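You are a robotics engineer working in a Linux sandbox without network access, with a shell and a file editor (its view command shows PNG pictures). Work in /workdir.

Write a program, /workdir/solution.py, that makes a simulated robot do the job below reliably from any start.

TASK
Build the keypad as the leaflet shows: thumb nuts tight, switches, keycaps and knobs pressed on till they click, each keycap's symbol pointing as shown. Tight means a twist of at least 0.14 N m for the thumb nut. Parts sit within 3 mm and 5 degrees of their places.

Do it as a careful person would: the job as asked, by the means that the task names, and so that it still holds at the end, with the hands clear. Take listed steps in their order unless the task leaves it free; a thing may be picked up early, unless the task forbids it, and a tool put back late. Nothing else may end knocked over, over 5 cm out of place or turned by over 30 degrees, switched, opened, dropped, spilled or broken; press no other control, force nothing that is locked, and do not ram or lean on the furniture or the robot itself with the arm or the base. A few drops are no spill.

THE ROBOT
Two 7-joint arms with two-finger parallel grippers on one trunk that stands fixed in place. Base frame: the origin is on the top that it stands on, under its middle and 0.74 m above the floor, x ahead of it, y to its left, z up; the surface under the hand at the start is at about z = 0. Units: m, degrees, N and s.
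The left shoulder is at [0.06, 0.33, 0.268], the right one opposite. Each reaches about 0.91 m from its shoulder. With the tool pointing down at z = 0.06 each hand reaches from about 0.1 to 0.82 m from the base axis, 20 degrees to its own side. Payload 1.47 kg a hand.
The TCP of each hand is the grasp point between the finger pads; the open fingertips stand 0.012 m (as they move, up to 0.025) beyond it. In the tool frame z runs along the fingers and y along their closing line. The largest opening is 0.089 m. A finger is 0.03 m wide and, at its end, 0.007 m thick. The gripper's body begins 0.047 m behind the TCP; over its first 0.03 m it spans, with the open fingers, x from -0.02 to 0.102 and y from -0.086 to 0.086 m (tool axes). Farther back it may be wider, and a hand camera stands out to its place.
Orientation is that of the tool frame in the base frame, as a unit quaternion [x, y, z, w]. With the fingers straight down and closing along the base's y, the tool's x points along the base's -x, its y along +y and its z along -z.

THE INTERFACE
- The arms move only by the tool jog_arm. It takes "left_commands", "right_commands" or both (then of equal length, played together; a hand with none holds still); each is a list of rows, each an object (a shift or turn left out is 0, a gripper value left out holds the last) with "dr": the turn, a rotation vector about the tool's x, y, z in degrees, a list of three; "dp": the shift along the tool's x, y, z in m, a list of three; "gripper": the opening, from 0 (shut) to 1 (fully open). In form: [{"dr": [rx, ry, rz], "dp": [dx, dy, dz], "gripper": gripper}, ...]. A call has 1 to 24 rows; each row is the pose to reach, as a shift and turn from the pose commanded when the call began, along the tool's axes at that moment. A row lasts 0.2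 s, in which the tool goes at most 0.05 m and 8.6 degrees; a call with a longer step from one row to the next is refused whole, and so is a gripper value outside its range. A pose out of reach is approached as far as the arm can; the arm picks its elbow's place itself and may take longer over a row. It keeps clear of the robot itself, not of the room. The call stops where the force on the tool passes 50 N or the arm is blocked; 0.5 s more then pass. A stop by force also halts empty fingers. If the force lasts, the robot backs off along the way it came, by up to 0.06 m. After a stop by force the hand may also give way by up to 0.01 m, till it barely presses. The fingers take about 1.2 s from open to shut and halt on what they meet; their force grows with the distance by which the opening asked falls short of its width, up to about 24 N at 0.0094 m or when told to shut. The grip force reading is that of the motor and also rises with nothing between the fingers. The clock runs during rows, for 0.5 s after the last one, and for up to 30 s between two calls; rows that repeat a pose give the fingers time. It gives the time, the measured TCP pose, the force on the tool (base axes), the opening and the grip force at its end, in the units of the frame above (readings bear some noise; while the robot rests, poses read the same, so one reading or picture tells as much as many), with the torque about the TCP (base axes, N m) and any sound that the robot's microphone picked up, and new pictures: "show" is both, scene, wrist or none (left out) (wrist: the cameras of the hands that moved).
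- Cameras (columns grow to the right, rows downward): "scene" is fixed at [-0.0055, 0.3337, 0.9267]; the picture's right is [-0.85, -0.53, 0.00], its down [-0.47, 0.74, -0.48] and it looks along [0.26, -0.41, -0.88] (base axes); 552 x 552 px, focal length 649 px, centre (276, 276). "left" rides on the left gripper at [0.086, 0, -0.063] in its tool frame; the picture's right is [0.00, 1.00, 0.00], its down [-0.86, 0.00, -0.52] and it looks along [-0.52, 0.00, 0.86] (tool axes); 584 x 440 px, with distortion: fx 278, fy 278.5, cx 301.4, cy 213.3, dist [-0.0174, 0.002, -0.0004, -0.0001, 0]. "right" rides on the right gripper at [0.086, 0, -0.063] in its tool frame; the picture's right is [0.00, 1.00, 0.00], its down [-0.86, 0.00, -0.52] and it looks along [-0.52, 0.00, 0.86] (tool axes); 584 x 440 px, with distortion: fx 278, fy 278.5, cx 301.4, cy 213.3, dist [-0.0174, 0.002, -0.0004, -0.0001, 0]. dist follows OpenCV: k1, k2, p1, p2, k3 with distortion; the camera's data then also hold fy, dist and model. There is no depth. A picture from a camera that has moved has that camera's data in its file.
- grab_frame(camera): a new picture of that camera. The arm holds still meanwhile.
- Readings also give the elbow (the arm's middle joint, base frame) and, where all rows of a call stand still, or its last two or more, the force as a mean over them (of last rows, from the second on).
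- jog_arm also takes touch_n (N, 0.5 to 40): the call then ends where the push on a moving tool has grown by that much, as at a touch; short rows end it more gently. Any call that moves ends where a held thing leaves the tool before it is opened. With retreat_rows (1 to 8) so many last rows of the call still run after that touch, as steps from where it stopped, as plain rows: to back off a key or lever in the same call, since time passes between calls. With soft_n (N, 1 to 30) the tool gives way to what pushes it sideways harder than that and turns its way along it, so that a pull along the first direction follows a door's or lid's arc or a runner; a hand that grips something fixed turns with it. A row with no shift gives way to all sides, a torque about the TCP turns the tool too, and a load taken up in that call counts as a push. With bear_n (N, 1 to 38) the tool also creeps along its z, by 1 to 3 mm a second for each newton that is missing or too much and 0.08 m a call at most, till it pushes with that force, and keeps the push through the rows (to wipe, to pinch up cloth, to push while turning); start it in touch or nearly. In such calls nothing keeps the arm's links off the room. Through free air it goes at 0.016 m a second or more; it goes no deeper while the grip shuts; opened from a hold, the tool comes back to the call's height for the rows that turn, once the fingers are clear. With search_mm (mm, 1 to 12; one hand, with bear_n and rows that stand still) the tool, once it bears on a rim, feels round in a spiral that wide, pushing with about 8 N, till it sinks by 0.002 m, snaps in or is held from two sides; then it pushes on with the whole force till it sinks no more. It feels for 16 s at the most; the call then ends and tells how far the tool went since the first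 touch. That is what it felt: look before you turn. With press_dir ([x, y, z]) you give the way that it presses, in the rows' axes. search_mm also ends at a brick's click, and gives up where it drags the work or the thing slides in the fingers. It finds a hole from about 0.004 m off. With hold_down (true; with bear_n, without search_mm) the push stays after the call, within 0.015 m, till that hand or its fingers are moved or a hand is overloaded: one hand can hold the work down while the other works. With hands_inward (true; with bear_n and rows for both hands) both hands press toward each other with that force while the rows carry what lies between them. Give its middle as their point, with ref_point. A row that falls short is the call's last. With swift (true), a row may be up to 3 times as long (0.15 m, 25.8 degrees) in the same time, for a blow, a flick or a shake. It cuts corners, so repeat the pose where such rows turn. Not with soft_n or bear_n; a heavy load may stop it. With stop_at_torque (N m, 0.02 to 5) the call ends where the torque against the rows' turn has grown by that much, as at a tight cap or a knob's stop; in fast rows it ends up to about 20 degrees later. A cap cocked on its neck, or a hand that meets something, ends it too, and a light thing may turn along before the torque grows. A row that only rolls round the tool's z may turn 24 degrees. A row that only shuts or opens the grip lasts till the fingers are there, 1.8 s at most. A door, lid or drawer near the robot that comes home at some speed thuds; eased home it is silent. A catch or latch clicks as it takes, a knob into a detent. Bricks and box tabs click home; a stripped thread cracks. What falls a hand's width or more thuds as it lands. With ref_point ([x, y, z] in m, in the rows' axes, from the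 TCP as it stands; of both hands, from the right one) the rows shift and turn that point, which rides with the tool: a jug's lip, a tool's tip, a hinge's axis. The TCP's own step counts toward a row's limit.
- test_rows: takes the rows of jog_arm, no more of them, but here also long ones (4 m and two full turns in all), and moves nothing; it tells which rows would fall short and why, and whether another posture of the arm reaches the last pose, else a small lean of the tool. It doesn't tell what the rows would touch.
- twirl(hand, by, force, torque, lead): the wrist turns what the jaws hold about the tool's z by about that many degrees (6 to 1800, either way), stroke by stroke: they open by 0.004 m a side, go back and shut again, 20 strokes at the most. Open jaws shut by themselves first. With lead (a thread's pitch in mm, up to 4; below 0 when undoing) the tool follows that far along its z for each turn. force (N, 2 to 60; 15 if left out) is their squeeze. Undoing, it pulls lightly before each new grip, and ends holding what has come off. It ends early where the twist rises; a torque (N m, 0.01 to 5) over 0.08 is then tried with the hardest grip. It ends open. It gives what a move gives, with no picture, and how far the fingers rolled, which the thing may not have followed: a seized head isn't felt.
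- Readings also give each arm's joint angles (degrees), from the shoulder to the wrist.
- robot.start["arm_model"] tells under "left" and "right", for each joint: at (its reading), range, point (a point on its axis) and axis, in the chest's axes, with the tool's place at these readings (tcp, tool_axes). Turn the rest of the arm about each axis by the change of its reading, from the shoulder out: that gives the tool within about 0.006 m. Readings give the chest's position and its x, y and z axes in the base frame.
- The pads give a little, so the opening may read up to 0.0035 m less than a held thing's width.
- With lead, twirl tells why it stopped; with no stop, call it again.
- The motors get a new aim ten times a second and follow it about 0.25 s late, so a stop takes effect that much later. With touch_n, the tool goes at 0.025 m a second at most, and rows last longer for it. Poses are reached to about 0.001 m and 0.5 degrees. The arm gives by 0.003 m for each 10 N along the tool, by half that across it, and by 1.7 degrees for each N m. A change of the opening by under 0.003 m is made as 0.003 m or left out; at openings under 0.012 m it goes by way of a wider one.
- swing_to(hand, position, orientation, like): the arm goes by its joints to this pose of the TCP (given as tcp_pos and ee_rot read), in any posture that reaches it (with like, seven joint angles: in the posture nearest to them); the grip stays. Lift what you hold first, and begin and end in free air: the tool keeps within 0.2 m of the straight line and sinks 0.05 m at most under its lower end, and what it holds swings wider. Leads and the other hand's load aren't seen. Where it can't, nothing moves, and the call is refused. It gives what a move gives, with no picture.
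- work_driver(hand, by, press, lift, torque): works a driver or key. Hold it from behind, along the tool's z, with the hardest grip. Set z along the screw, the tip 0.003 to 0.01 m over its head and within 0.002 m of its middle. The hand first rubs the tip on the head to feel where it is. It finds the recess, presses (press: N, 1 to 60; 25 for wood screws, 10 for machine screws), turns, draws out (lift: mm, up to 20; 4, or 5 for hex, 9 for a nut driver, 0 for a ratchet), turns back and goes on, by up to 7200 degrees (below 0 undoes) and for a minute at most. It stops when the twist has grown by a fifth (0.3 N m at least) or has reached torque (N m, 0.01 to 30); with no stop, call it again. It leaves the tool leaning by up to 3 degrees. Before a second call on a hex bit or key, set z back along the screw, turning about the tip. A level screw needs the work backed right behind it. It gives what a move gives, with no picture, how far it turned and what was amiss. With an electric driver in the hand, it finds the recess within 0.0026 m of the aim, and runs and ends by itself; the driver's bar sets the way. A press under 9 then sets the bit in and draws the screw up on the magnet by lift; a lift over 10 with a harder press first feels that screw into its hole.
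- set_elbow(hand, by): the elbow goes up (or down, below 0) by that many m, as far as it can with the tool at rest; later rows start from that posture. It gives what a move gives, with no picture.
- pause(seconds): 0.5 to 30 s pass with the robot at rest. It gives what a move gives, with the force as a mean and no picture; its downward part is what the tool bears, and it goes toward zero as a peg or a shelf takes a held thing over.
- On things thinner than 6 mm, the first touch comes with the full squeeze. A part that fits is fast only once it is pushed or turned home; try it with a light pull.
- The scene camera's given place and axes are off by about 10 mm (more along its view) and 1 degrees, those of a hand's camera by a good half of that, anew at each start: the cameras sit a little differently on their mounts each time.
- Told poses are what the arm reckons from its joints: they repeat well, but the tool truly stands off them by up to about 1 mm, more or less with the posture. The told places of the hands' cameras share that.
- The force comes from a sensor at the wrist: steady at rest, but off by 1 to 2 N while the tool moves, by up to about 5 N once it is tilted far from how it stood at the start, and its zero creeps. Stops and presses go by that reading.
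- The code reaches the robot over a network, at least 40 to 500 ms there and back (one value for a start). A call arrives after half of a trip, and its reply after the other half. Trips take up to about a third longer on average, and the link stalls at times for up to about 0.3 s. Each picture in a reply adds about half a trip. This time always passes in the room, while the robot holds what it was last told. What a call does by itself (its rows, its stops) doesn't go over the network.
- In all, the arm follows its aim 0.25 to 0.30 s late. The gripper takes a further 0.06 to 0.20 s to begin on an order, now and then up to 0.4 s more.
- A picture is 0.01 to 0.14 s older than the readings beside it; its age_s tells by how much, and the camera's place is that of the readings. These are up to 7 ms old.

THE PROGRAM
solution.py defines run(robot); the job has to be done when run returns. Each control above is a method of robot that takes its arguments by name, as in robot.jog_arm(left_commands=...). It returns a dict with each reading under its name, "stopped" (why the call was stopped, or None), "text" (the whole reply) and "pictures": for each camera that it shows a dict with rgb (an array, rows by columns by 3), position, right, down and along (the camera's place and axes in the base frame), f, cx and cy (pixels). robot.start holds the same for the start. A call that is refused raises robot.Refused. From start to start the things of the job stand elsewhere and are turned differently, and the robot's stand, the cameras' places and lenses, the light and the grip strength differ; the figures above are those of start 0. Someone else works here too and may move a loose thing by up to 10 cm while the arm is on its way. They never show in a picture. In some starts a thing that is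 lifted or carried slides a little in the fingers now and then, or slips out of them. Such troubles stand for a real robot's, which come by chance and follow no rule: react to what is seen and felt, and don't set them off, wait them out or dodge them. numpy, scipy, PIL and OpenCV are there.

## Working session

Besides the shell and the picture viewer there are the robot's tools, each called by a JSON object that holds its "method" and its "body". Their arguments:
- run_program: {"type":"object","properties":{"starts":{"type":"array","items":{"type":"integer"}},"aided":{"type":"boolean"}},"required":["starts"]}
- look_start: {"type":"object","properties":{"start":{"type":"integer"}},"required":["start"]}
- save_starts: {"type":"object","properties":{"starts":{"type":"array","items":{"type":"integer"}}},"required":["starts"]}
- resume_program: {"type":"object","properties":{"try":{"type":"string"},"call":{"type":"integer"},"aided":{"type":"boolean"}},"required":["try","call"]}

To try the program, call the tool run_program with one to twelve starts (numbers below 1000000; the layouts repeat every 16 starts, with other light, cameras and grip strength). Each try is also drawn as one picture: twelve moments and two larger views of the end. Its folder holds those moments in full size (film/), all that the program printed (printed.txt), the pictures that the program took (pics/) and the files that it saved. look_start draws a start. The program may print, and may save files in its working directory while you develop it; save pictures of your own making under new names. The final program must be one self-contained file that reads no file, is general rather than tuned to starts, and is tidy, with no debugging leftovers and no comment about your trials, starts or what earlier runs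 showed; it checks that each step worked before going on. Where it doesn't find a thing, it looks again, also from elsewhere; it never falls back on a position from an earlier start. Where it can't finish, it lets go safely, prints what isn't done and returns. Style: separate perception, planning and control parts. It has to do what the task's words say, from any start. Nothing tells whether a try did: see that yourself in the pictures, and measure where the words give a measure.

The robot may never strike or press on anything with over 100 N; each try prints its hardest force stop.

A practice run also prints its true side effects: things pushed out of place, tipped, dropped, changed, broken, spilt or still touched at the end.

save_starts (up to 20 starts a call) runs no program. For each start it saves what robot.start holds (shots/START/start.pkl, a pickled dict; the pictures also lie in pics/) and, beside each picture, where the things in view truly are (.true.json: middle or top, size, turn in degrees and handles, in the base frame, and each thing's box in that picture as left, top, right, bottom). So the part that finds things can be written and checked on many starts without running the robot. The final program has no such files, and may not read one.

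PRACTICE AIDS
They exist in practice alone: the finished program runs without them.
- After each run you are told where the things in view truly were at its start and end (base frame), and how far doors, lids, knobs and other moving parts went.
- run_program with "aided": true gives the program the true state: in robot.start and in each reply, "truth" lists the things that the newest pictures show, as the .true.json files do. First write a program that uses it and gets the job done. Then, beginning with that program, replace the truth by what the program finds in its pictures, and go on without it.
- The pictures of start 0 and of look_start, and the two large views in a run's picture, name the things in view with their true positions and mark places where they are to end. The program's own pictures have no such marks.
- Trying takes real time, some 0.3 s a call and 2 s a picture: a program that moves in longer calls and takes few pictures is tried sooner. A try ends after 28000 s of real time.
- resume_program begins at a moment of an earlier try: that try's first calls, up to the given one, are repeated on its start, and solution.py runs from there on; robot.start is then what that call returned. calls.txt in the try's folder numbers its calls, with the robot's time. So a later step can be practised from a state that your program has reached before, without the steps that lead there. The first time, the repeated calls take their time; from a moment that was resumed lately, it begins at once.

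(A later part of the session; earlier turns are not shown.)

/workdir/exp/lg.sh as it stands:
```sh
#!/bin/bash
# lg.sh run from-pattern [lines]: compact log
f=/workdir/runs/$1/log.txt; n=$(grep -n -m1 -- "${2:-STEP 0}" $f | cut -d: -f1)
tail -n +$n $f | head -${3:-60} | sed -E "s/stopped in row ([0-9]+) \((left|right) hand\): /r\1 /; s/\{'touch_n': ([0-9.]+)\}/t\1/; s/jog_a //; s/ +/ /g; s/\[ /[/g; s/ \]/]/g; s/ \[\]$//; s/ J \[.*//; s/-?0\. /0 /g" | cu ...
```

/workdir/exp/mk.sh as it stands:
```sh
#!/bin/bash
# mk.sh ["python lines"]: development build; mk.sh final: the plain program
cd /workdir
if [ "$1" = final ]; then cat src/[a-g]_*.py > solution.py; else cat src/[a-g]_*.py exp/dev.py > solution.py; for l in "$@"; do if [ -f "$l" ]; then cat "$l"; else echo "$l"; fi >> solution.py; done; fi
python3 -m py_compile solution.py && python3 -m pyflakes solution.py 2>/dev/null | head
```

{"method": "run_program", "body": {"starts": [53,61,59,58], "aided": true}}

```text
start 53: the program ran to its end; ended at 147 s after 78 calls; force stops 0; side effects: none; picture: runs/045_start53/film.png
truly, at the start (base frame, m): keypad case middle [0.14, 0.106, 0.017], turned 63.0 degrees; brass weight middle [0.265, 0.214, 0.005], turned -115.0 degrees; circuit board middle [0.426, 0.238, 0.02], turned 120.0 degrees; switch plate middle [0.436, -0.105, 0.016], turned -90.0 degrees; thumb nut middle [0.362, -0.095, 0.007], turned 59.0 degrees; thumb nut middle [0.243, 0.031, 0.007], turned -14.0 degrees; key switch middle [0.36, 0.0, 0.008], turned 89.0 degrees; key switch middle [0.127, -0.047, 0.008], turned 89.0 degrees; key switch middle [0.338, -0.204, 0.008], turned -65.0 degrees; key switch middle [0.28, 0.338, 0.008], turned 5.0 degrees; key switch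 middle [0.292, 0.041, 0.008], turned -13.0 degrees; red keycap middle [0.449, -0.254, 0.006], turned 115.0 degrees; green keycap middle [0.275, -0.16, 0.006], turned -128.0 degrees; yellow keycap middle [0.432, -0.322, 0.006], turned 28.0 degrees; white keycap middle [0.231, -0.116, 0.006], turned 84.0 degrees; blue keycap middle [0.321, -0.258, 0.006], turned -5.0 degrees
truly, at the end (base frame, m): keypad case middle [0.14, 0.106, 0.017], turned 63.0 degrees; brass weight middle [0.265, 0.214, 0.005], turned -115.0 degrees; circuit board middle [0.426, 0.238, 0.02], turned 120.0 degrees; switch plate middle [0.436, -0.105, 0.016], turned -90.0 degrees; thumb nut middle [0.362, -0.095, 0.007], turned 59.0 degrees; thumb nut middle [0.243, 0.031, 0.007], turned -14.0 degrees; key switch middle [0.142, 0.232, 0.008], turned -98.0 degrees; key switch middle [0.36, 0.0, 0.008], turned 89.0 degrees; key switch middle [0.127, -0.047, 0.008], turned 89.0 degrees; key switch middle [0.338, -0.204, 0.008], turned -65.0 degrees; key switch middle [0.28, 0.338, 0.008], turned 5.0 degrees; key switch middle [0.292, 0.041, 0.008], turned -13.0 degrees; red keycap middle [0.449, -0.254, 0.006], turned 115.0 degrees; green keycap middle [0.275, -0.16, 0.006], turned -128.0 degrees; yellow keycap middle [0.432, -0.322, 0.006], turned 28.0 degrees; white keycap middle [0.231, -0.116, 0.006], turned 84.0 degrees
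The keypad is built.

start 61: the program ran to its end; ended at 125 s after 90 calls; force stops 0; side effects: none; picture: runs/045_start61/film.png
truly, at the start (base frame, m): keypad case middle [0.245, 0.01, 0.017], turned -90.0 degrees; brass weight middle [0.098, 0.111, 0.005], turned -47.0 degrees; circuit board middle [0.336, 0.095, 0.018], turned 69.0 degrees; switch plate middle [0.386, -0.106, 0.016], turned -90.0 degrees; thumb nut middle [0.282, -0.138, 0.007], turned -29.0 degrees; thumb nut middle [0.157, -0.094, 0.007], turned -163.0 degrees; key switch middle [0.008, 0.089, 0.008], turned -106.0 degrees; key switch middle [0.103, -0.047, 0.008], turned -128.0 degrees; key switch middle [0.265, 0.203, 0.008], turned 69.0 degrees; key switch middle [0.072, 0.019, 0.008], turned -157.0 degrees; key switch middle [0.15, 0.182, 0.008], turned -117.0 degrees; key switch middle [0.174, 0.126, 0.008], turned 130.0 degrees; red keycap middle [0.164, 0.055, 0.006], turned -165.0 degrees; green keycap middle [0.122, -0.265, 0.006], turned 29.0 degrees; white keycap middle [0.471, -0.23, 0.006], turned 26.0 degrees; blue keycap middle [0.263, 0.15, 0.006], turned 55.0 degrees
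truly, at the end (base frame, m): keypad case middle [0.245, 0.01, 0.017], turned -90.0 degrees; brass weight middle [0.098, 0.111, 0.005], turned -47.0 degrees; circuit board middle [0.336, 0.095, 0.018], turned 69.0 degrees; switch plate middle [0.386, -0.106, 0.016], turned -90.0 degrees; thumb nut middle [0.282, -0.138, 0.007], turned -29.0 degrees; thumb nut middle [0.157, -0.094, 0.007], turned -163.0 degrees; key switch middle [0.008, 0.089, 0.008], turned -106.0 degrees; key switch middle [0.103, -0.047, 0.008], turned -128.0 degrees; key switch middle [0.265, 0.203, 0.008], turned 69.0 degrees; key switch middle [0.072, 0.019, 0.008], turned -157.0 degrees; key switch middle [0.15, 0.182, 0.008], turned -117.0 degrees; key switch middle [0.174, 0.126, 0.008], turned 130.0 degrees; red keycap middle [0.164, 0.055, 0.006], turned -165.0 degrees; green keycap middle [0.06, -0.197, 0.006], turned 38.0 degrees; white keycap middle [0.471, -0.23, 0.006], turned 26.0 degrees; blue keycap middle [0.263, 0.15, 0.006], turned 55.0 degrees
The keypad is built.

start 59: the program ran to its end; ended at 330 s after 176 calls; force stops 0; side effects: none; picture: runs/045_start59/film.png
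truly, at the start (base frame, m): keypad case middle [0.315, -0.074, 0.017], turned -89.0 degrees; brass weight middle [0.379, 0.177, 0.005], turned -90.0 degrees; circuit board middle [0.385, 0.201, 0.019], turned -7.0 degrees; switch plate middle [0.435, -0.155, 0.016], turned -90.0 degrees; thumb nut middle [0.427, -0.294, 0.007], turned 57.0 degrees; thumb nut middle [0.23, -0.213, 0.007], turned 17.0 degrees; key switch middle [0.368, 0.089, 0.008], turned -14.0 degrees; key switch middle [0.249, 0.247, 0.008], turned 84.0 degrees; key switch middle [0.212, 0.224, 0.008], turned 177.0 degrees; key switch middle [0.321, -0.199, 0.008], turned 107.0 degrees; key switch middle [0.104, -0.02, 0.008], turned -54.0 degrees; key switch middle [0.31, 0.099, 0.008], turned 5.0 degrees; red keycap middle [0.36, -0.299, 0.006], turned 38.0 degrees; green keycap middle [0.163, -0.314, 0.006], turned 155.0 degrees; yellow keycap middle [0.495, -0.061, 0.006], turned 101.0 degrees; white keycap middle [0.088, -0.231, 0.006], turned 147.0 degrees
truly, at the end (base frame, m): keypad case middle [0.315, -0.074, 0.017], turned -89.0 degrees; brass weight middle [0.379, 0.177, 0.005], turned -90.0 degrees; circuit board middle [0.385, 0.201, 0.019], turned -7.0 degrees; switch plate middle [0.435, -0.155, 0.016], turned -90.0 degrees; thumb nut middle [0.427, -0.294, 0.007], turned 57.0 degrees; thumb nut middle [0.23, -0.213, 0.007], turned 17.0 degrees; key switch middle [0.368, 0.089, 0.008], turned -14.0 degrees; key switch middle [0.249, 0.247, 0.008], turned 84.0 degrees; key switch middle [0.212, 0.224, 0.008], turned 177.0 degrees; key switch middle [0.321, -0.199, 0.008], turned 107.0 degrees; key switch middle [0.104, -0.02, 0.008], turned -54.0 degrees; key switch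 middle [0.31, 0.099, 0.008], turned 5.0 degrees; red keycap middle [0.36, -0.299, 0.006], turned 38.0 degrees; green keycap middle [0.192, -0.4, 0.006], turned -151.0 degrees; yellow keycap middle [0.495, -0.061, 0.006], turned 101.0 degrees; white keycap middle [-0.001, -0.22, 0.006], turned -162.0 degrees
Trying again, as something is in the way of the fingers at the white keycap.
The keypad is built.

start 58: the program ran to its end; ended at 101 s after 55 calls; force stops 0; side effects: none; picture: runs/045_start58/film.png
truly, at the start (base frame, m): keypad case middle [0.304, -0.13, 0.017], turned -89.0 degrees; brass weight middle [0.341, 0.097, 0.005], turned 5.0 degrees; circuit board middle [0.161, 0.061, 0.01], turned -126.0 degrees; switch plate middle [0.435, -0.205, 0.016], turned -90.0 degrees; thumb nut middle [0.197, -0.084, 0.007], turned -128.0 degrees; key switch middle [0.306, -0.304, 0.008], turned -48.0 degrees; key switch middle [0.374, -0.072, 0.008], turned -44.0 degrees; key switch middle [0.264, 0.062, 0.008], turned -88.0 degrees; key switch middle [0.29, 0.018, 0.008], turned -114.0 degrees; key switch middle [0.104, 0.198, 0.008], turned 161.0 degrees; key switch middle [0.267, 0.152, 0.008], turned 1.0 degrees; red keycap middle [0.433, -0.404, 0.006], turned 35.0 degrees; green keycap middle [0.145, -0.195, 0.006], turned 129.0 degrees; yellow keycap middle [0.358, -0.34, 0.006], turned -61.0 degrees; blue keycap middle [0.107, -0.061, 0.006], turned 154.0 degrees; purple keycap middle [0.366, -0.213, 0.006], turned -155.0 degrees
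truly, at the end (base frame, m): keypad case middle [0.304, -0.13, 0.017], turned -89.0 degrees; brass weight middle [0.341, 0.097, 0.005], turned 5.0 degrees; circuit board middle [0.161, 0.061, 0.01], turned -126.0 degrees; switch plate middle [0.435, -0.205, 0.016], turned -90.0 degrees; thumb nut middle [0.219, -0.315, 0.007], turned -77.0 degrees; thumb nut middle [0.197, -0.084, 0.007], turned -128.0 degrees; key switch middle [0.306, -0.304, 0.008], turned -48.0 degrees; key switch middle [0.374, -0.072, 0.008], turned -44.0 degrees; key switch middle [0.264, 0.062, 0.008], turned -88.0 degrees; key switch middle [0.29, 0.018, 0.008], turned -114.0 degrees; key switch middle [0.104, 0.198, 0.008], turned 161.0 degrees; key switch middle [0.267, 0.152, 0.008], turned 1.0 degrees; red keycap middle [0.433, -0.404, 0.006], turned 35.0 degrees; green keycap middle [0.145, -0.195, 0.006], turned 129.0 degrees; yellow keycap middle [0.358, -0.34, 0.006], turned -61.0 degrees; white keycap middle [0.199, -0.406, 0.006], turned 21.0 degrees
The keypad is built.
```

```bash
cd /workdir; for s in 61 59 58 53; do echo == $s; exp/lg.sh 045_start$s NEAR 42 190; done
```

```text
== 61
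[59 36s v8] NEAR green [array([-84.05, 597.92]), array([46.51, 90.])] natural [('move', np.float64(13.4)), ('sweep', np.float64(14.9)), ('move', np.float64(16.5)), ('move', np.float64(22.6))
[62 70s v8] swing r {} z 220.2 F [0.0, 0.1, 0.2] w 88.9
[64 72s v8] CHOOSE green [121.94 -264.71 0 27.72] right sweep cost 14.2 head -43 wrist 286 tilt 56 open 0 spin 0 span 0.271
[68 80s v9] closer green True sup 0.78 d [-0.46 -0.43 -0.02 0 0 2.64] z -0.0 col 0.93 true d[0.27 0.3 0.82] yaw 29.0 tilt 0 sym [0.96 0.75]
[70 84s v9] r t5 z 32.8 F [-0.1, 0.2, 0.4] w 0.0
[71 84s v10] closer green True sup 0.70 d [0.17 -0.2 0 0 0 0.22] z -0.0 col 0.86 true d[0.03 0.38 0.82] yaw 29.0 tilt 0 sym [0.98 0.75]
[72 88s v10] r t4 z 21.5 F [0.2, 0.1, 0.1] w 0.0
[73 93s v10] r t8 z 21.9 F [0.5, -0.2, 0.2] w 0.0
[74 95s v10] r t8 z 21.8 F [0.3, 0.1, -0.1] w 0.0
[78 101s v10] swing r {} z 219.5 F [0.2, -0.1, 0.2] w 0.0
[88 118s v13] ROUND green True views [11, 12, 13] sup 0.73 col 0.78 from [48.9 -203.5 5.18] to [59.95 -197.61 5.27] tilt 0 true d[0.05 0.61 0.73] yaw 38.0 tilt 0
[90 125s v13] END real 144 cpu 37
== 59
[53 69s v15] NEAR white [array([-87.16, 562.47]), array([74.15, 102.1])] natural [('move', np.float64(10.4)), ('move', np.float64(12.1)), ('move', np.float64(15.3)), ('move', np.float64(17.1
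[55 102s v15] CHOOSE white [87.88 -231.78 0.02 145.99] right sweep cost 28.6 head 164 wrist 75 tilt 56 open 0 spin 0 span 0.283
[58 106s v16] closer white True sup 0.79 d [-0.12 0.06 -0.02 0 0 1.18] z -0.0 col 0.62 true d[0.05 0.9 0.8] yaw 147.0 tilt 0 sym [0.95 0.81]
[60 111s v16] r t5 z 32.7 F [-0.1, 0.1, 0.6] w 0.0
[61 111s v17] closer white True sup 0.74 d [0.05 -0.33 0 0 0 -0.] z -0.0 col 0.50 true d[-0.08 0.59 0.8] yaw 147.0 tilt 0 sym [0.96 0.8]
[62 113s v17] r t4 z 32.1 F [0.0, -0.1, 1.7] w 0.0 ['r2 touch']
[62 113s v17] SETBACK something is in the way of the fingers at the white keycap
[119 213s v33] swing r {} z 219.8 F [0.4, -0.6, 0.4] w 88.7
[129 233s v36] ROUND white True views [34, 35, 36] sup 0.66 col 0.81 from [88.42 -231.79 5.22] to [88.31 -231.3 5.25] tilt 0 true d[-0.31 0.3 0.75] yaw 147.0 tilt 0
[129 233s v36] SURVEY 2 cpu 25 views 16 mem 411 case [314.7 -74.28 -0.17 -89.06] missing {} odd [('board', array([384.9 , 201.35, 7.87, 0 , 0 , -7.01])), ('plate', array([434.75, -154.86, 14
[129 233s v36] NEAR green [array([-80.87, 653.1]), array([8.33, 104.78])] natural [('move', np.float64(10.6)), ('move', np.float64(13.2)), ('move', np.float64(17.5)), ('move', np.float64(19.
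[131 239s v36] CHOOSE green [163.67 -314.82 0.01 153.76] right sweep cost 23.9 head 98 wrist 75 tilt 56 open 0 spin 0 span 0.285
[134 242s v37] closer green True sup 0.65 d [-0.03 0 -0.04 0 0 1.11] z -0.0 col 0.72 true d[-0.69 0.83 0.83] yaw 155.0 tilt 0 sym [0.97 0.83]
[136 247s v37] r t5 z 33.2 F [0.3, -0.5, 0.6] w 0.0
[137 247s v38] closer green True sup 0.64 d [0.4 0.05 -0.01 0 0 -0.04] z -0.0 col 0.75 true d[-0.31 0.7 0.84] yaw 155.0 tilt 0 sym [0.95 0.82]
[138 251s v38] r t4 z 22.6 F [0.7, -0.7, 0.6] w 0.0
[139 257s v38] r t8 z 22.5 F [0.2, -0.4, 0.4] w 0.0
[140 259s v38] r t8 z 22.0 F [0.3, -0.5, 0.5] w 0.0
[150 276s v41] ROUND green True views [39, 40, 41] sup 0.58 col 0.73 from [178.75 -409.26 5.16] to [191.94 -400.15 5.22] tilt 0 true d[0.06 0.15 0.78] yaw -151.0 tilt 0
[150 276s v41] NEAR white [array([-87.11, 562.01]), array([73.99, 102.68])] natural [('move', np.float64(10.2)), ('move', np.float64(11.9)), ('move', np.float64(15.2)), ('move', np.float64(1
[151 276s v41] CHOOSE white [88.31 -231.3 0.05 146.33] right sweep cost 30.0 head -16 wrist 284 tilt 56 open 0 spin 0 span 0.289
[154 283s v42] closer white True sup 0.76 d [-0.03 0.62 -0.06 0 0 1.89] z -0.0 col 0.96 true d[0.01 0.83 0.81] yaw 147.0 tilt 0 sym [0.94 0.81]
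[156 288s v42] r t5 z 33.4 F [0.2, -0.3, 1.0] w 0.0
[157 288s v43] closer white True sup 0.69 d [-0.26 -0.03 -0.01 0 0 0.14] z -0.0 col 0.82 true d[-0.23 0.94 0.82] yaw 147.0 tilt 0 sym [0.95 0.8]
[158 292s v43] r t4 z 21.9 F [0.2, -0.1, 0.9] w 0.0
[159 297s v43] r t8 z 22.2 F [0.3, -0.1, 1.0] w 0.0
[160 300s v43] r t8 z 22.1 F [0.2, -0.1, 1.4] w 0.0
[162 301s v43] short right row 3: the arm would meet the robot's body; short by 0.008 m and 8.0 degre
[163 301s v43] short right row 4: the arm would meet the robot's body; short by 0.004 m and 5.0 degre
[164 301s v43] short right row 7: the arm would meet the robot's body; short by 0.006 m and 8.0 degre
[174 322s v46] ROUND white True views [44, 45, 46] sup 0.71 col 0.83 from [-5.49 -208.49 5.18] to [-0.8 -219.37 5.24] tilt 0 true d[-0.2 -0.63 0.76] yaw -162.0 tilt 0
[176 330s v46] END real 335 cpu 80
== 58
== 53
[53 64s v15] NEAR switch [array([-2.41, 96.22]), array([81.66, 662.97])] natural [('move', np.float64(12.2)), ('move', np.float64(17.1)), ('move', np.float64(18.8)), ('move', np.float64(21.8
[57 102s v15] CHOOSE switch [156.13 325.96 0 -0.95] left sweep cost 23.7 head 88 wrist 77 tilt 56 open 0 spin 0 span 0.280
[60 105s v16] closer switch True sup 0.66 d [-0.9 0.17 0 0 0 -4.45] z -0.0 col 0.51 true d[-0.23 0.86 0.5] yaw -94.0 tilt 0
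[62 110s v16] l t5 z 33.2 F [0.3, 0.0, 0.2] w 0.0
[63 110s v17] closer switch True sup 0.65 d [-0.1 0.21 0 0 0 -0.46] z -0.0 col 0.52 true d[-0.15 0.64 0.51] yaw -94.0 tilt 0
[64 113s v17] l t4 z 21.9 F [0.3, 0.2, 0.1] w 0.0
[65 118s v17] l t8 z 22.1 F [0.1, 0.6, 0.1] w 0.0
[66 121s v17] l t8 z 22.0 F [0.5, 0.5, 0.3] w 0.0
[76 138s v20] ROUND switch True views [18, 19, 20] sup 0.67 col 0.64 from [143.76 230.83 7.49] to [142.42 231.73 7.48] tilt 0 true d[-0.42 0.27 0.52] yaw -98.0 tilt 0
[78 147s v20] END real 174 cpu 47tail: invalid number of lines: ‘+’
```

```bash
cd /workdir; cp -r src exp/src_045; exp/mk.sh ATTEMPTS=10
```

```text
(no output)
```

{"method": "run_program", "body": {"starts": [48,64,56,57,58,59,61,63], "aided": true}}

```text
start 48: the program ran to its end; ended at 2111 s after 1059 calls; force stops 0; side effects: none; picture: runs/046_start48/film.png
truly, at the start (base frame, m): keypad case middle [0.28, -0.07, 0.017], turned -84.0 degrees; brass weight middle [0.102, 0.217, 0.005], turned -28.0 degrees; circuit board middle [0.422, -0.161, 0.027], turned 80.0 degrees; switch plate middle [0.44, -0.163, 0.016], turned -89.0 degrees; thumb nut middle [0.362, -0.013, 0.007], turned 139.0 degrees; thumb nut middle [0.197, -0.23, 0.007], turned 1.0 degrees; key switch middle [0.369, 0.049, 0.008], turned -96.0 degrees; key switch middle [0.151, -0.056, 0.008], turned 3.0 degrees; key switch middle [0.375, 0.257, 0.008], turned -97.0 degrees; key switch middle [0.196, -0.059, 0.008], turned -4.0 degrees; key switch middle [0.207, 0.239, 0.008], turned -131.0 degrees; key switch middle [0.232, 0.101, 0.008], turned 145.0 degrees; red keycap middle [0.374, -0.082, 0.006], turned 68.0 degrees; green keycap middle [0.104, -0.261, 0.006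], turned 126.0 degrees; yellow keycap middle [0.286, -0.209, 0.006], turned 85.0 degrees; white keycap middle [0.369, -0.3, 0.006], turned 14.0 degrees
truly, at the end (base frame, m): keypad case middle [0.28, -0.069, 0.017], turned -84.0 degrees; circuit board middle [0.28, -0.069, 0.029], turned -84.0 degrees; switch plate middle [0.281, -0.069, 0.025], turned -84.0 degrees; thumb nut middle [0.271, 0.014, 0.033], turned 64.0 degrees; thumb nut middle [0.289, -0.153, 0.033], turned -42.0 degrees; key switch middle [0.257, -0.02, 0.029], turned -84.0 degrees; key switch middle [0.299, -0.071, 0.029], turned 6.0 degrees; key switch middle [0.26, -0.047, 0.029], turned -174.0 degrees; key switch middle [0.293, -0.016, 0.029], turned 6.0 degrees; key switch middle [0.263, -0.075, 0.029], turned -175.0 degrees; key switch middle [0.296, -0.044, 0.029], turned 96.0 degrees; red keycap middle [0.293, -0.016, 0.039], turned -85.0 degrees; green keycap middle [0.296, -0.044, 0.039], turned -84.0 degrees; yellow keycap middle [0.299, -0.071, 0.039], turned -84.0 degrees; white keycap middle [0.257, -0.02, 0.039], turned -84.0 degrees; blue keycap middle [0.26, -0.047, 0.039], turned -84.0 degrees
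Trying again, as no plate is in sight.
Trying again, as the plate slipped out of the fingers.
Trying again, as the white keycap slipped out of the fingers.
The keypad is built.

start 64: the program ran to its end; ended at 1554 s after 934 calls; force stops 0; side effects: none; picture: runs/046_start64/film.png
truly, at the start (base frame, m): keypad case middle [0.28, -0.07, 0.017], turned -84.0 degrees; brass weight middle [0.102, 0.217, 0.005], turned -28.0 degrees; circuit board middle [0.422, -0.161, 0.027], turned 80.0 degrees; switch plate middle [0.44, -0.163, 0.016], turned -89.0 degrees; thumb nut middle [0.362, -0.013, 0.007], turned 139.0 degrees; thumb nut middle [0.197, -0.23, 0.007], turned 1.0 degrees; key switch middle [0.369, 0.049, 0.008], turned -96.0 degrees; key switch middle [0.151, -0.056, 0.008], turned 3.0 degrees; key switch middle [0.375, 0.257, 0.008], turned -97.0 degrees; key switch middle [0.196, -0.059, 0.008], turned -4.0 degrees; key switch middle [0.207, 0.239, 0.008], turned -131.0 degrees; key switch middle [0.232, 0.101, 0.008], turned 145.0 degrees; red keycap middle [0.374, -0.082, 0.006], turned 68.0 degrees; green keycap middle [0.104, -0.261, 0.006], turned 126.0 degrees; yellow keycap middle [0.286, -0.209, 0.006], turned 85.0 degrees; white keycap middle [0.369, -0.3, 0.006], turned 14.0 degrees
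truly, at the end (base frame, m): keypad case middle [0.28, -0.071, 0.017], turned -83.0 degrees; circuit board middle [0.28, -0.07, 0.029], turned -84.0 degrees; switch plate middle [0.28, -0.07, 0.025], turned -83.0 degrees; thumb nut middle [0.27, 0.013, 0.033], turned 97.0 degrees; thumb nut middle [0.29, -0.154, 0.033], turned -19.0 degrees; key switch middle [0.257, -0.02, 0.029], turned -84.0 degrees; key switch middle [0.296, -0.044, 0.029], turned -83.0 degrees; key switch middle [0.26, -0.048, 0.029], turned -174.0 degrees; key switch middle [0.299, -0.072, 0.029], turned 7.0 degrees; key switch middle [0.263, -0.076, 0.029], turned -173.0 degrees; key switch middle [0.292, -0.016, 0.029], turned 97.0 degrees; red keycap middle [0.292, -0.016, 0.039], turned -84.0 degrees; green keycap middle [0.296, -0.044, 0.039], turned -83.0 degrees; yellow keycap middle [0.299, -0.072, 0.039], turned -83.0 degrees; white keycap middle [0.257, -0.02, 0.039], turned -84.0 degrees; blue keycap middle [0.26, -0.048, 0.039], turned -84.0 degrees
Trying again, as no plate is in sight.
Trying again, as the thumb nut slipped out of the fingers.
Trying again, as the switch slipped out of the fingers.
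The keypad is built.

start 56: the program ran to its end; ended at 1182 s after 727 calls; force stops 0; side effects: none; picture: runs/046_start56/film.png
truly, at the start (base frame, m): keypad case middle [0.252, -0.016, 0.017], turned -96.0 degrees; brass weight middle [0.203, 0.194, 0.005], turned -82.0 degrees; circuit board middle [0.435, -0.078, 0.027], turned -90.0 degrees; switch plate middle [0.435, -0.154, 0.016], turned -90.0 degrees; thumb nut middle [0.426, -0.285, 0.007], turned 24.0 degrees; thumb nut middle [0.363, -0.265, 0.007], turned -94.0 degrees; key switch middle [0.27, -0.167, 0.008], turned 120.0 degrees; key switch middle [0.4, 0.197, 0.008], turned -76.0 degrees; key switch middle [0.361, 0.211, 0.008], turned -135.0 degrees; key switch middle [0.183, -0.096, 0.008], turned 25.0 degrees; key switch middle [0.251, 0.304, 0.008], turned -80.0 degrees; key switch middle [0.145, -0.07, 0.008], turned 79.0 degrees; red keycap middle [0.324, -0.183, 0.006], turned -104.0 degrees; green keycap middle [0.275, -0.316, 0.006], turned -119.0 degrees; yellow keycap middle [0.256, -0.228, 0.006], turned -159.0 degrees; white keycap middle [0.113, -0.236, 0.006], turned 153.0 degrees
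truly, at the end (base frame, m): keypad case middle [0.252, -0.016, 0.017], turned -95.0 degrees; circuit board middle [0.252, -0.016, 0.029], turned -95.0 degrees; switch plate middle [0.251, -0.016, 0.025], turned -95.0 degrees; thumb nut middle [0.244, -0.1, 0.033], turned 24.0 degrees; thumb nut middle [0.259, 0.067, 0.033], turned -94.0 degrees; key switch middle [0.271, 0.006, 0.029], turned 85.0 degrees; key switch middle [0.235, 0.009, 0.029], turned -95.0 degrees; key switch middle [0.238, 0.037, 0.029], turned 175.0 degrees; key switch middle [0.273, 0.034, 0.029], turned -4.0 degrees; key switch middle [0.233, -0.019, 0.029], turned -95.0 degrees; key switch middle [0.269, -0.022, 0.029], turned 85.0 degrees; red keycap middle [0.273, 0.034, 0.039], turned -95.0 degrees; green keycap middle [0.271, 0.006, 0.039], turned -94.0 degrees; yellow keycap middle [0.269, -0.022, 0.039], turned -95.0 degrees; white keycap middle [0.238, 0.037, 0.039], turned -94.0 degrees; blue keycap middle [0.235, 0.009, 0.039], turned -95.0 degrees
Trying again, as no plate is in sight.
The keypad is built.

start 57: the program ran to its end; ended at 1204 s after 728 calls; force stops 0; side effects: none; picture: runs/046_start57/film.png
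truly, at the start (base frame, m): keypad case middle [0.284, 0.161, 0.017], turned -96.0 degrees; brass weight middle [0.307, 0.379, 0.005], turned -99.0 degrees; circuit board middle [0.426, 0.347, 0.022], turned 88.0 degrees; switch plate middle [0.428, 0.029, 0.016], turned -90.0 degrees; thumb nut middle [0.2, 0.052, 0.007], turned 162.0 degrees; thumb nut middle [0.361, 0.157, 0.007], turned -49.0 degrees; key switch middle [0.216, 0.33, 0.008], turned -109.0 degrees; key switch middle [0.13, 0.237, 0.008], turned 34.0 degrees; key switch middle [0.146, 0.475, 0.008], turned 65.0 degrees; key switch middle [0.308, 0.304, 0.008], turned -176.0 degrees; key switch middle [0.356, 0.377, 0.008], turned 123.0 degrees; key switch middle [0.203, 0.387, 0.008], turned -97.0 degrees; red keycap middle [0.133, 0.001, 0.006], turned 103.0 degrees; green keycap middle [0.205, 0.118, 0.006], turned -37.0 degrees; yellow keycap middle [0.289, -0.004, 0.006], turned 167.0 degrees; white keycap middle [0.332, -0.122, 0.006], turned -82.0 degrees
truly, at the end (base frame, m): keypad case middle [0.283, 0.162, 0.017], turned -96.0 degrees; circuit board middle [0.283, 0.162, 0.029], turned -96.0 degrees; switch plate middle [0.283, 0.161, 0.025], turned -96.0 degrees; thumb nut middle [0.292, 0.246, 0.033], turned 154.0 degrees; thumb nut middle [0.274, 0.078, 0.033], turned -77.0 degrees; key switch middle [0.268, 0.187, 0.029], turned -96.0 degrees; key switch middle [0.265, 0.159, 0.029], turned 84.0 degrees; key switch middle [0.27, 0.215, 0.029], turned -6.0 degrees; key switch middle [0.303, 0.183, 0.029], turned 174.0 degrees; key switch middle [0.306, 0.211, 0.029], turned 84.0 degrees; key switch middle [0.3, 0.156, 0.029], turned 174.0 degrees; red keycap middle [0.306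, 0.211, 0.039], turned -96.0 degrees; green keycap middle [0.303, 0.183, 0.039], turned -96.0 degrees; yellow keycap middle [0.3, 0.156, 0.039], turned -96.0 degrees; white keycap middle [0.27, 0.215, 0.039], turned -96.0 degrees; blue keycap middle [0.268, 0.187, 0.039], turned -96.0 degrees
The keypad is built.

start 58: the program ran to its end; ended at 1391 s after 722 calls; force stops 0; side effects: none; picture: runs/046_start58/film.png
truly, at the start (base frame, m): keypad case middle [0.304, -0.13, 0.017], turned -89.0 degrees; brass weight middle [0.341, 0.097, 0.005], turned 5.0 degrees; circuit board middle [0.161, 0.061, 0.01], turned -126.0 degrees; switch plate middle [0.435, -0.205, 0.016], turned -90.0 degrees; thumb nut middle [0.197, -0.084, 0.007], turned -128.0 degrees; key switch middle [0.306, -0.304, 0.008], turned -48.0 degrees; key switch middle [0.374, -0.072, 0.008], turned -44.0 degrees; key switch middle [0.264, 0.062, 0.008], turned -88.0 degrees; key switch middle [0.29, 0.018, 0.008], turned -114.0 degrees; key switch middle [0.104, 0.198, 0.008], turned 161.0 degrees; key switch middle [0.267, 0.152, 0.008], turned 1.0 degrees; red keycap middle [0.433, -0.404, 0.006], turned 35.0 degrees; green keycap middle [0.145, -0.195, 0.006], turned 129.0 degrees; yellow keycap middle [0.358, -0.34, 0.006], turned -61.0 degrees; blue keycap middle [0.107, -0.061, 0.006], turned 154.0 degrees; purple keycap middle [0.366, -0.213, 0.006], turned -155.0 degrees
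truly, at the end (base frame, m): keypad case middle [0.302, -0.13, 0.017], turned -89.0 degrees; circuit board middle [0.302, -0.13, 0.029], turned -89.0 degrees; switch plate middle [0.302, -0.129, 0.025], turned -89.0 degrees; thumb nut middle [0.304, -0.214, 0.033], turned -111.0 degrees; thumb nut middle [0.3, -0.046, 0.033], turned 62.0 degrees; key switch middle [0.283, -0.078, 0.029], turned -89.0 degrees; key switch middle [0.32, -0.105, 0.029], turned -89.0 degrees; key switch middle [0.32, -0.133, 0.029], turned -179.0 degrees; key switch middle [0.284, -0.134, 0.029], turned 91.0 degrees; key switch middle [0.284, -0.106, 0.029], turned 1.0 degrees; red keycap middle [0.319, -0.077, 0.039], turned -89.0 degrees; green keycap middle [0.32, -0.105, 0.039], turned -89.0 degrees; yellow keycap middle [0.32, -0.133, 0.039], turned -89.0 degrees; white keycap middle [0.283, -0.078, 0.039], turned -89.0 degrees; blue keycap middle [0.284, -0.106, 0.039], turned -89.0 degrees; purple keycap middle [0.284, -0.134, 0.039], turned -89.0 degrees
The keypad is built.

start 59: the program ran to its end; ended at 1586 s after 804 calls; force stops 0; side effects: none; picture: runs/046_start59/film.png
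truly, at the start (base frame, m): keypad case middle [0.315, -0.074, 0.017], turned -89.0 degrees; brass weight middle [0.379, 0.177, 0.005], turned -90.0 degrees; circuit board middle [0.385, 0.201, 0.019], turned -7.0 degrees; switch plate middle [0.435, -0.155, 0.016], turned -90.0 degrees; thumb nut middle [0.427, -0.294, 0.007], turned 57.0 degrees; thumb nut middle [0.23, -0.213, 0.007], turned 17.0 degrees; key switch middle [0.368, 0.089, 0.008], turned -14.0 degrees; key switch middle [0.249, 0.247, 0.008], turned 84.0 degrees; key switch middle [0.212, 0.224, 0.008], turned 177.0 degrees; key switch middle [0.321, -0.199, 0.008], turned 107.0 degrees; key switch middle [0.104, -0.02, 0.008], turned -54.0 degrees; key switch middle [0.31, 0.099, 0.008], turned 5.0 degrees; red keycap middle [0.36, -0.299, 0.006], turned 38.0 degrees; green keycap middle [0.163, -0.314, 0.006], turned 155.0 degrees; yellow keycap middle [0.495, -0.061, 0.006], turned 101.0 degrees; white keycap middle [0.088, -0.231, 0.006], turned 147.0 degrees
truly, at the end (base frame, m): keypad case middle [0.313, -0.074, 0.017], turned -91.0 degrees; circuit board middle [0.313, -0.074, 0.029], turned -91.0 degrees; switch plate middle [0.313, -0.074, 0.025], turned -91.0 degrees; thumb nut middle [0.314, 0.01, 0.033], turned 27.0 degrees; thumb nut middle [0.312, -0.158, 0.033], turned 11.0 degrees; key switch middle [0.295, -0.049, 0.029], turned -1.0 degrees; key switch middle [0.295, -0.077, 0.029], turned 179.0 degrees; key switch middle [0.331, -0.05, 0.029], turned 89.0 degrees; key switch middle [0.331, -0.078, 0.029], turned -1.0 degrees; red keycap middle [0.332, -0.022, 0.039], turned -91.0 degrees; green keycap middle [0.331, -0.05, 0.039], turned -91.0 degrees; yellow keycap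 middle [0.331, -0.078, 0.039], turned -91.0 degrees; white keycap middle [0.296, -0.021, 0.039], turned -91.0 degrees; blue keycap middle [0.295, -0.049, 0.039], turned -91.0 degrees; purple keycap middle [0.295, -0.077, 0.039], turned -91.0 degrees; dial knob middle [0.296, -0.117, 0.036], turned -127.0 degrees
The keypad is built.

start 61: the program ran to its end; ended at 1298 s after 761 calls; force stops 0; side effects: none; picture: runs/046_start61/film.png
truly, at the start (base frame, m): keypad case middle [0.245, 0.01, 0.017], turned -90.0 degrees; brass weight middle [0.098, 0.111, 0.005], turned -47.0 degrees; circuit board middle [0.336, 0.095, 0.018], turned 69.0 degrees; switch plate middle [0.386, -0.106, 0.016], turned -90.0 degrees; thumb nut middle [0.282, -0.138, 0.007], turned -29.0 degrees; thumb nut middle [0.157, -0.094, 0.007], turned -163.0 degrees; key switch middle [0.008, 0.089, 0.008], turned -106.0 degrees; key switch middle [0.103, -0.047, 0.008], turned -128.0 degrees; key switch middle [0.265, 0.203, 0.008], turned 69.0 degrees; key switch middle [0.072, 0.019, 0.008], turned -157.0 degrees; key switch middle [0.15, 0.182, 0.008], turned -117.0 degrees; key switch middle [0.174, 0.126, 0.008], turned 130.0 degrees; red keycap middle [0.164, 0.055, 0.006], turned -165.0 degrees; green keycap middle [0.122, -0.265, 0.006], turned 29.0 degrees; white keycap middle [0.471, -0.23, 0.006], turned 26.0 degrees; blue keycap middle [0.263, 0.15, 0.006], turned 55.0 degrees
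truly, at the end (base frame, m): keypad case middle [0.243, 0.009, 0.017], turned -90.0 degrees; circuit board middle [0.243, 0.008, 0.029], turned -89.0 degrees; switch plate middle [0.242, 0.008, 0.025], turned -90.0 degrees; thumb nut middle [0.244, -0.075, 0.033], turned -60.0 degrees; thumb nut middle [0.242, 0.093, 0.033], turned 169.0 degrees; key switch middle [0.26, 0.032, 0.029], turned -90.0 degrees; key switch middle [0.26, 0.06, 0.029], turned -180.0 degrees; key switch middle [0.26, 0.004, 0.029], turned 0.0 degrees; key switch middle [0.224, 0.004, 0.029], turned -180.0 degrees; key switch middle [0.224, 0.032, 0.029], turned -180.0 degrees; key switch middle [0.224, 0.06, 0.029], turned 90.0 degrees; red keycap middle [0.26, 0.06, 0.039], turned -90.0 degrees; green keycap middle [0.26, 0.032, 0.039], turned -90.0 degrees; yellow keycap middle [0.26, 0.004, 0.039], turned -89.0 degrees; white keycap middle [0.224, 0.06, 0.039], turned -89.0 degrees; blue keycap middle [0.224, 0.032, 0.039], turned -90.0 degrees
The keypad is built.

start 63: the program ran to its end; ended at 1372 s after 757 calls; force stops 0; side effects: none; picture: runs/046_start63/film.png
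truly, at the start (base frame, m): keypad case middle [0.295, 0.06, 0.017], turned -90.0 degrees; brass weight middle [0.295, 0.214, 0.005], turned -88.0 degrees; circuit board middle [0.415, -0.165, 0.018], turned -47.0 degrees; switch plate middle [0.452, -0.036, 0.016], turned -92.0 degrees; thumb nut middle [0.247, -0.123, 0.007], turned -59.0 degrees; thumb nut middle [0.374, 0.12, 0.007], turned -174.0 degrees; key switch middle [0.431, 0.375, 0.008], turned -113.0 degrees; key switch middle [0.377, 0.034, 0.008], turned 178.0 degrees; key switch middle [0.203, 0.109, 0.008], turned 21.0 degrees; key switch middle [0.119, 0.133, 0.008], turned -43.0 degrees; key switch middle [0.201, 0.318, 0.008], turned 11.0 degrees; key switch middle [0.146, 0.264, 0.008], turned -77.0 degrees; red keycap middle [0.238, 0.164, 0.006], turned 11.0 degrees; yellow keycap middle [0.302, -0.179, 0.006], turned 48.0 degrees; white keycap middle [0.162, -0.16, 0.006], turned -88.0 degrees; blue keycap middle [0.373, -0.227, 0.006], turned 165.0 degrees
truly, at the end (base frame, m): keypad case middle [0.295, 0.06, 0.017], turned -91.0 degrees; circuit board middle [0.296, 0.06, 0.029], turned -91.0 degrees; switch plate middle [0.296, 0.06, 0.025], turned -91.0 degrees; thumb nut middle [0.293, -0.024, 0.033], turned -64.0 degrees; thumb nut middle [0.297, 0.144, 0.033], turned 123.0 degrees; key switch middle [0.315, 0.084, 0.029], turned 179.0 degrees; key switch middle [0.315, 0.112, 0.029], turned 179.0 degrees; key switch middle [0.314, 0.056, 0.029], turned -1.0 degrees; key switch middle [0.279, 0.113, 0.029], turned -91.0 degrees; key switch middle [0.279, 0.085, 0.029], turned -2.0 degrees; key switch middle [0.278, 0.057, 0.029], turned -91.0 degrees; red keycap middle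 [0.315, 0.112, 0.039], turned -92.0 degrees; green keycap middle [0.315, 0.084, 0.039], turned -92.0 degrees; yellow keycap middle [0.314, 0.056, 0.039], turned -91.0 degrees; white keycap middle [0.279, 0.113, 0.039], turned -91.0 degrees; blue keycap middle [0.279, 0.085, 0.039], turned -91.0 degrees
Trying again, as the board slipped out of the fingers.
The keypad is built.
```

```bash
cd /workdir; grep -h "sweep" runs/046_start*/log.txt | cut -c1-200; for s in 48 64; do echo == $s; grep -n "SETBACK\|REFUSED\|NOT ARR\|END" runs/046_start$s/log.txt | cut -c1-200; done; grep -c . runs/046_start*/log.txt; grep -h "END" runs/046_start*/log.txt
```

```text
[699 1488s v156] CHOOSE green [ 104.65 -261.34    0.01  127.52] right sweep cost 16.6 head -33 wrist 288 tilt 56 open 0 spin 0 span 0.263
[519 957s v99] CHOOSE green [ 121.56 -264.89   -0.     28.84] right sweep cost 14.3 head -43 wrist 286 tilt 56 open 0 spin 0 span 0.270
[723 1268s v164] CHOOSE green [ 104.58 -260.63    0.    126.04] right sweep cost 16.4 head 147 wrist 72 tilt 56 open 0 spin 0 span 0.263
== 48
44:[133 253s v28] SETBACK no plate is in sight
57:[213 407s v50] SETBACK the plate slipped out of the fingers
335:[802 1675s v177] SETBACK the white keycap slipped out of the fingers
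450:[1059 2110s v233] END real 2770 cpu 310
== 64
38:[123 186s v28] SETBACK no plate is in sight
65:[268 368s v69] SETBACK the thumb nut slipped out of the fingers
208:[551 1043s v127] SETBACK the switch slipped out of the fingers
415:[934 1554s v207] END real 2206 cpu 184
runs/046_start48/log.txt:450
runs/046_start56/log.txt:370
runs/046_start57/log.txt:387
runs/046_start58/log.txt:378
runs/046_start59/log.txt:392
runs/046_start61/log.txt:417
runs/046_start63/log.txt:380
runs/046_start64/log.txt:415
[1059 2110s v233] END real 2770 cpu 310
[727 1182s v154] END real 1752 cpu 126
[728 1204s v150] END real 1707 cpu 118
[722 1390s v151] END real 1868 cpu 116
[804 1586s v166] END real 2121 cpu 152
[761 1298s v145] END real 1780 cpu 112
[757 1372s v161] END real 1902 cpu 127
[934 1554s v207] END real 2206 cpu 184
```

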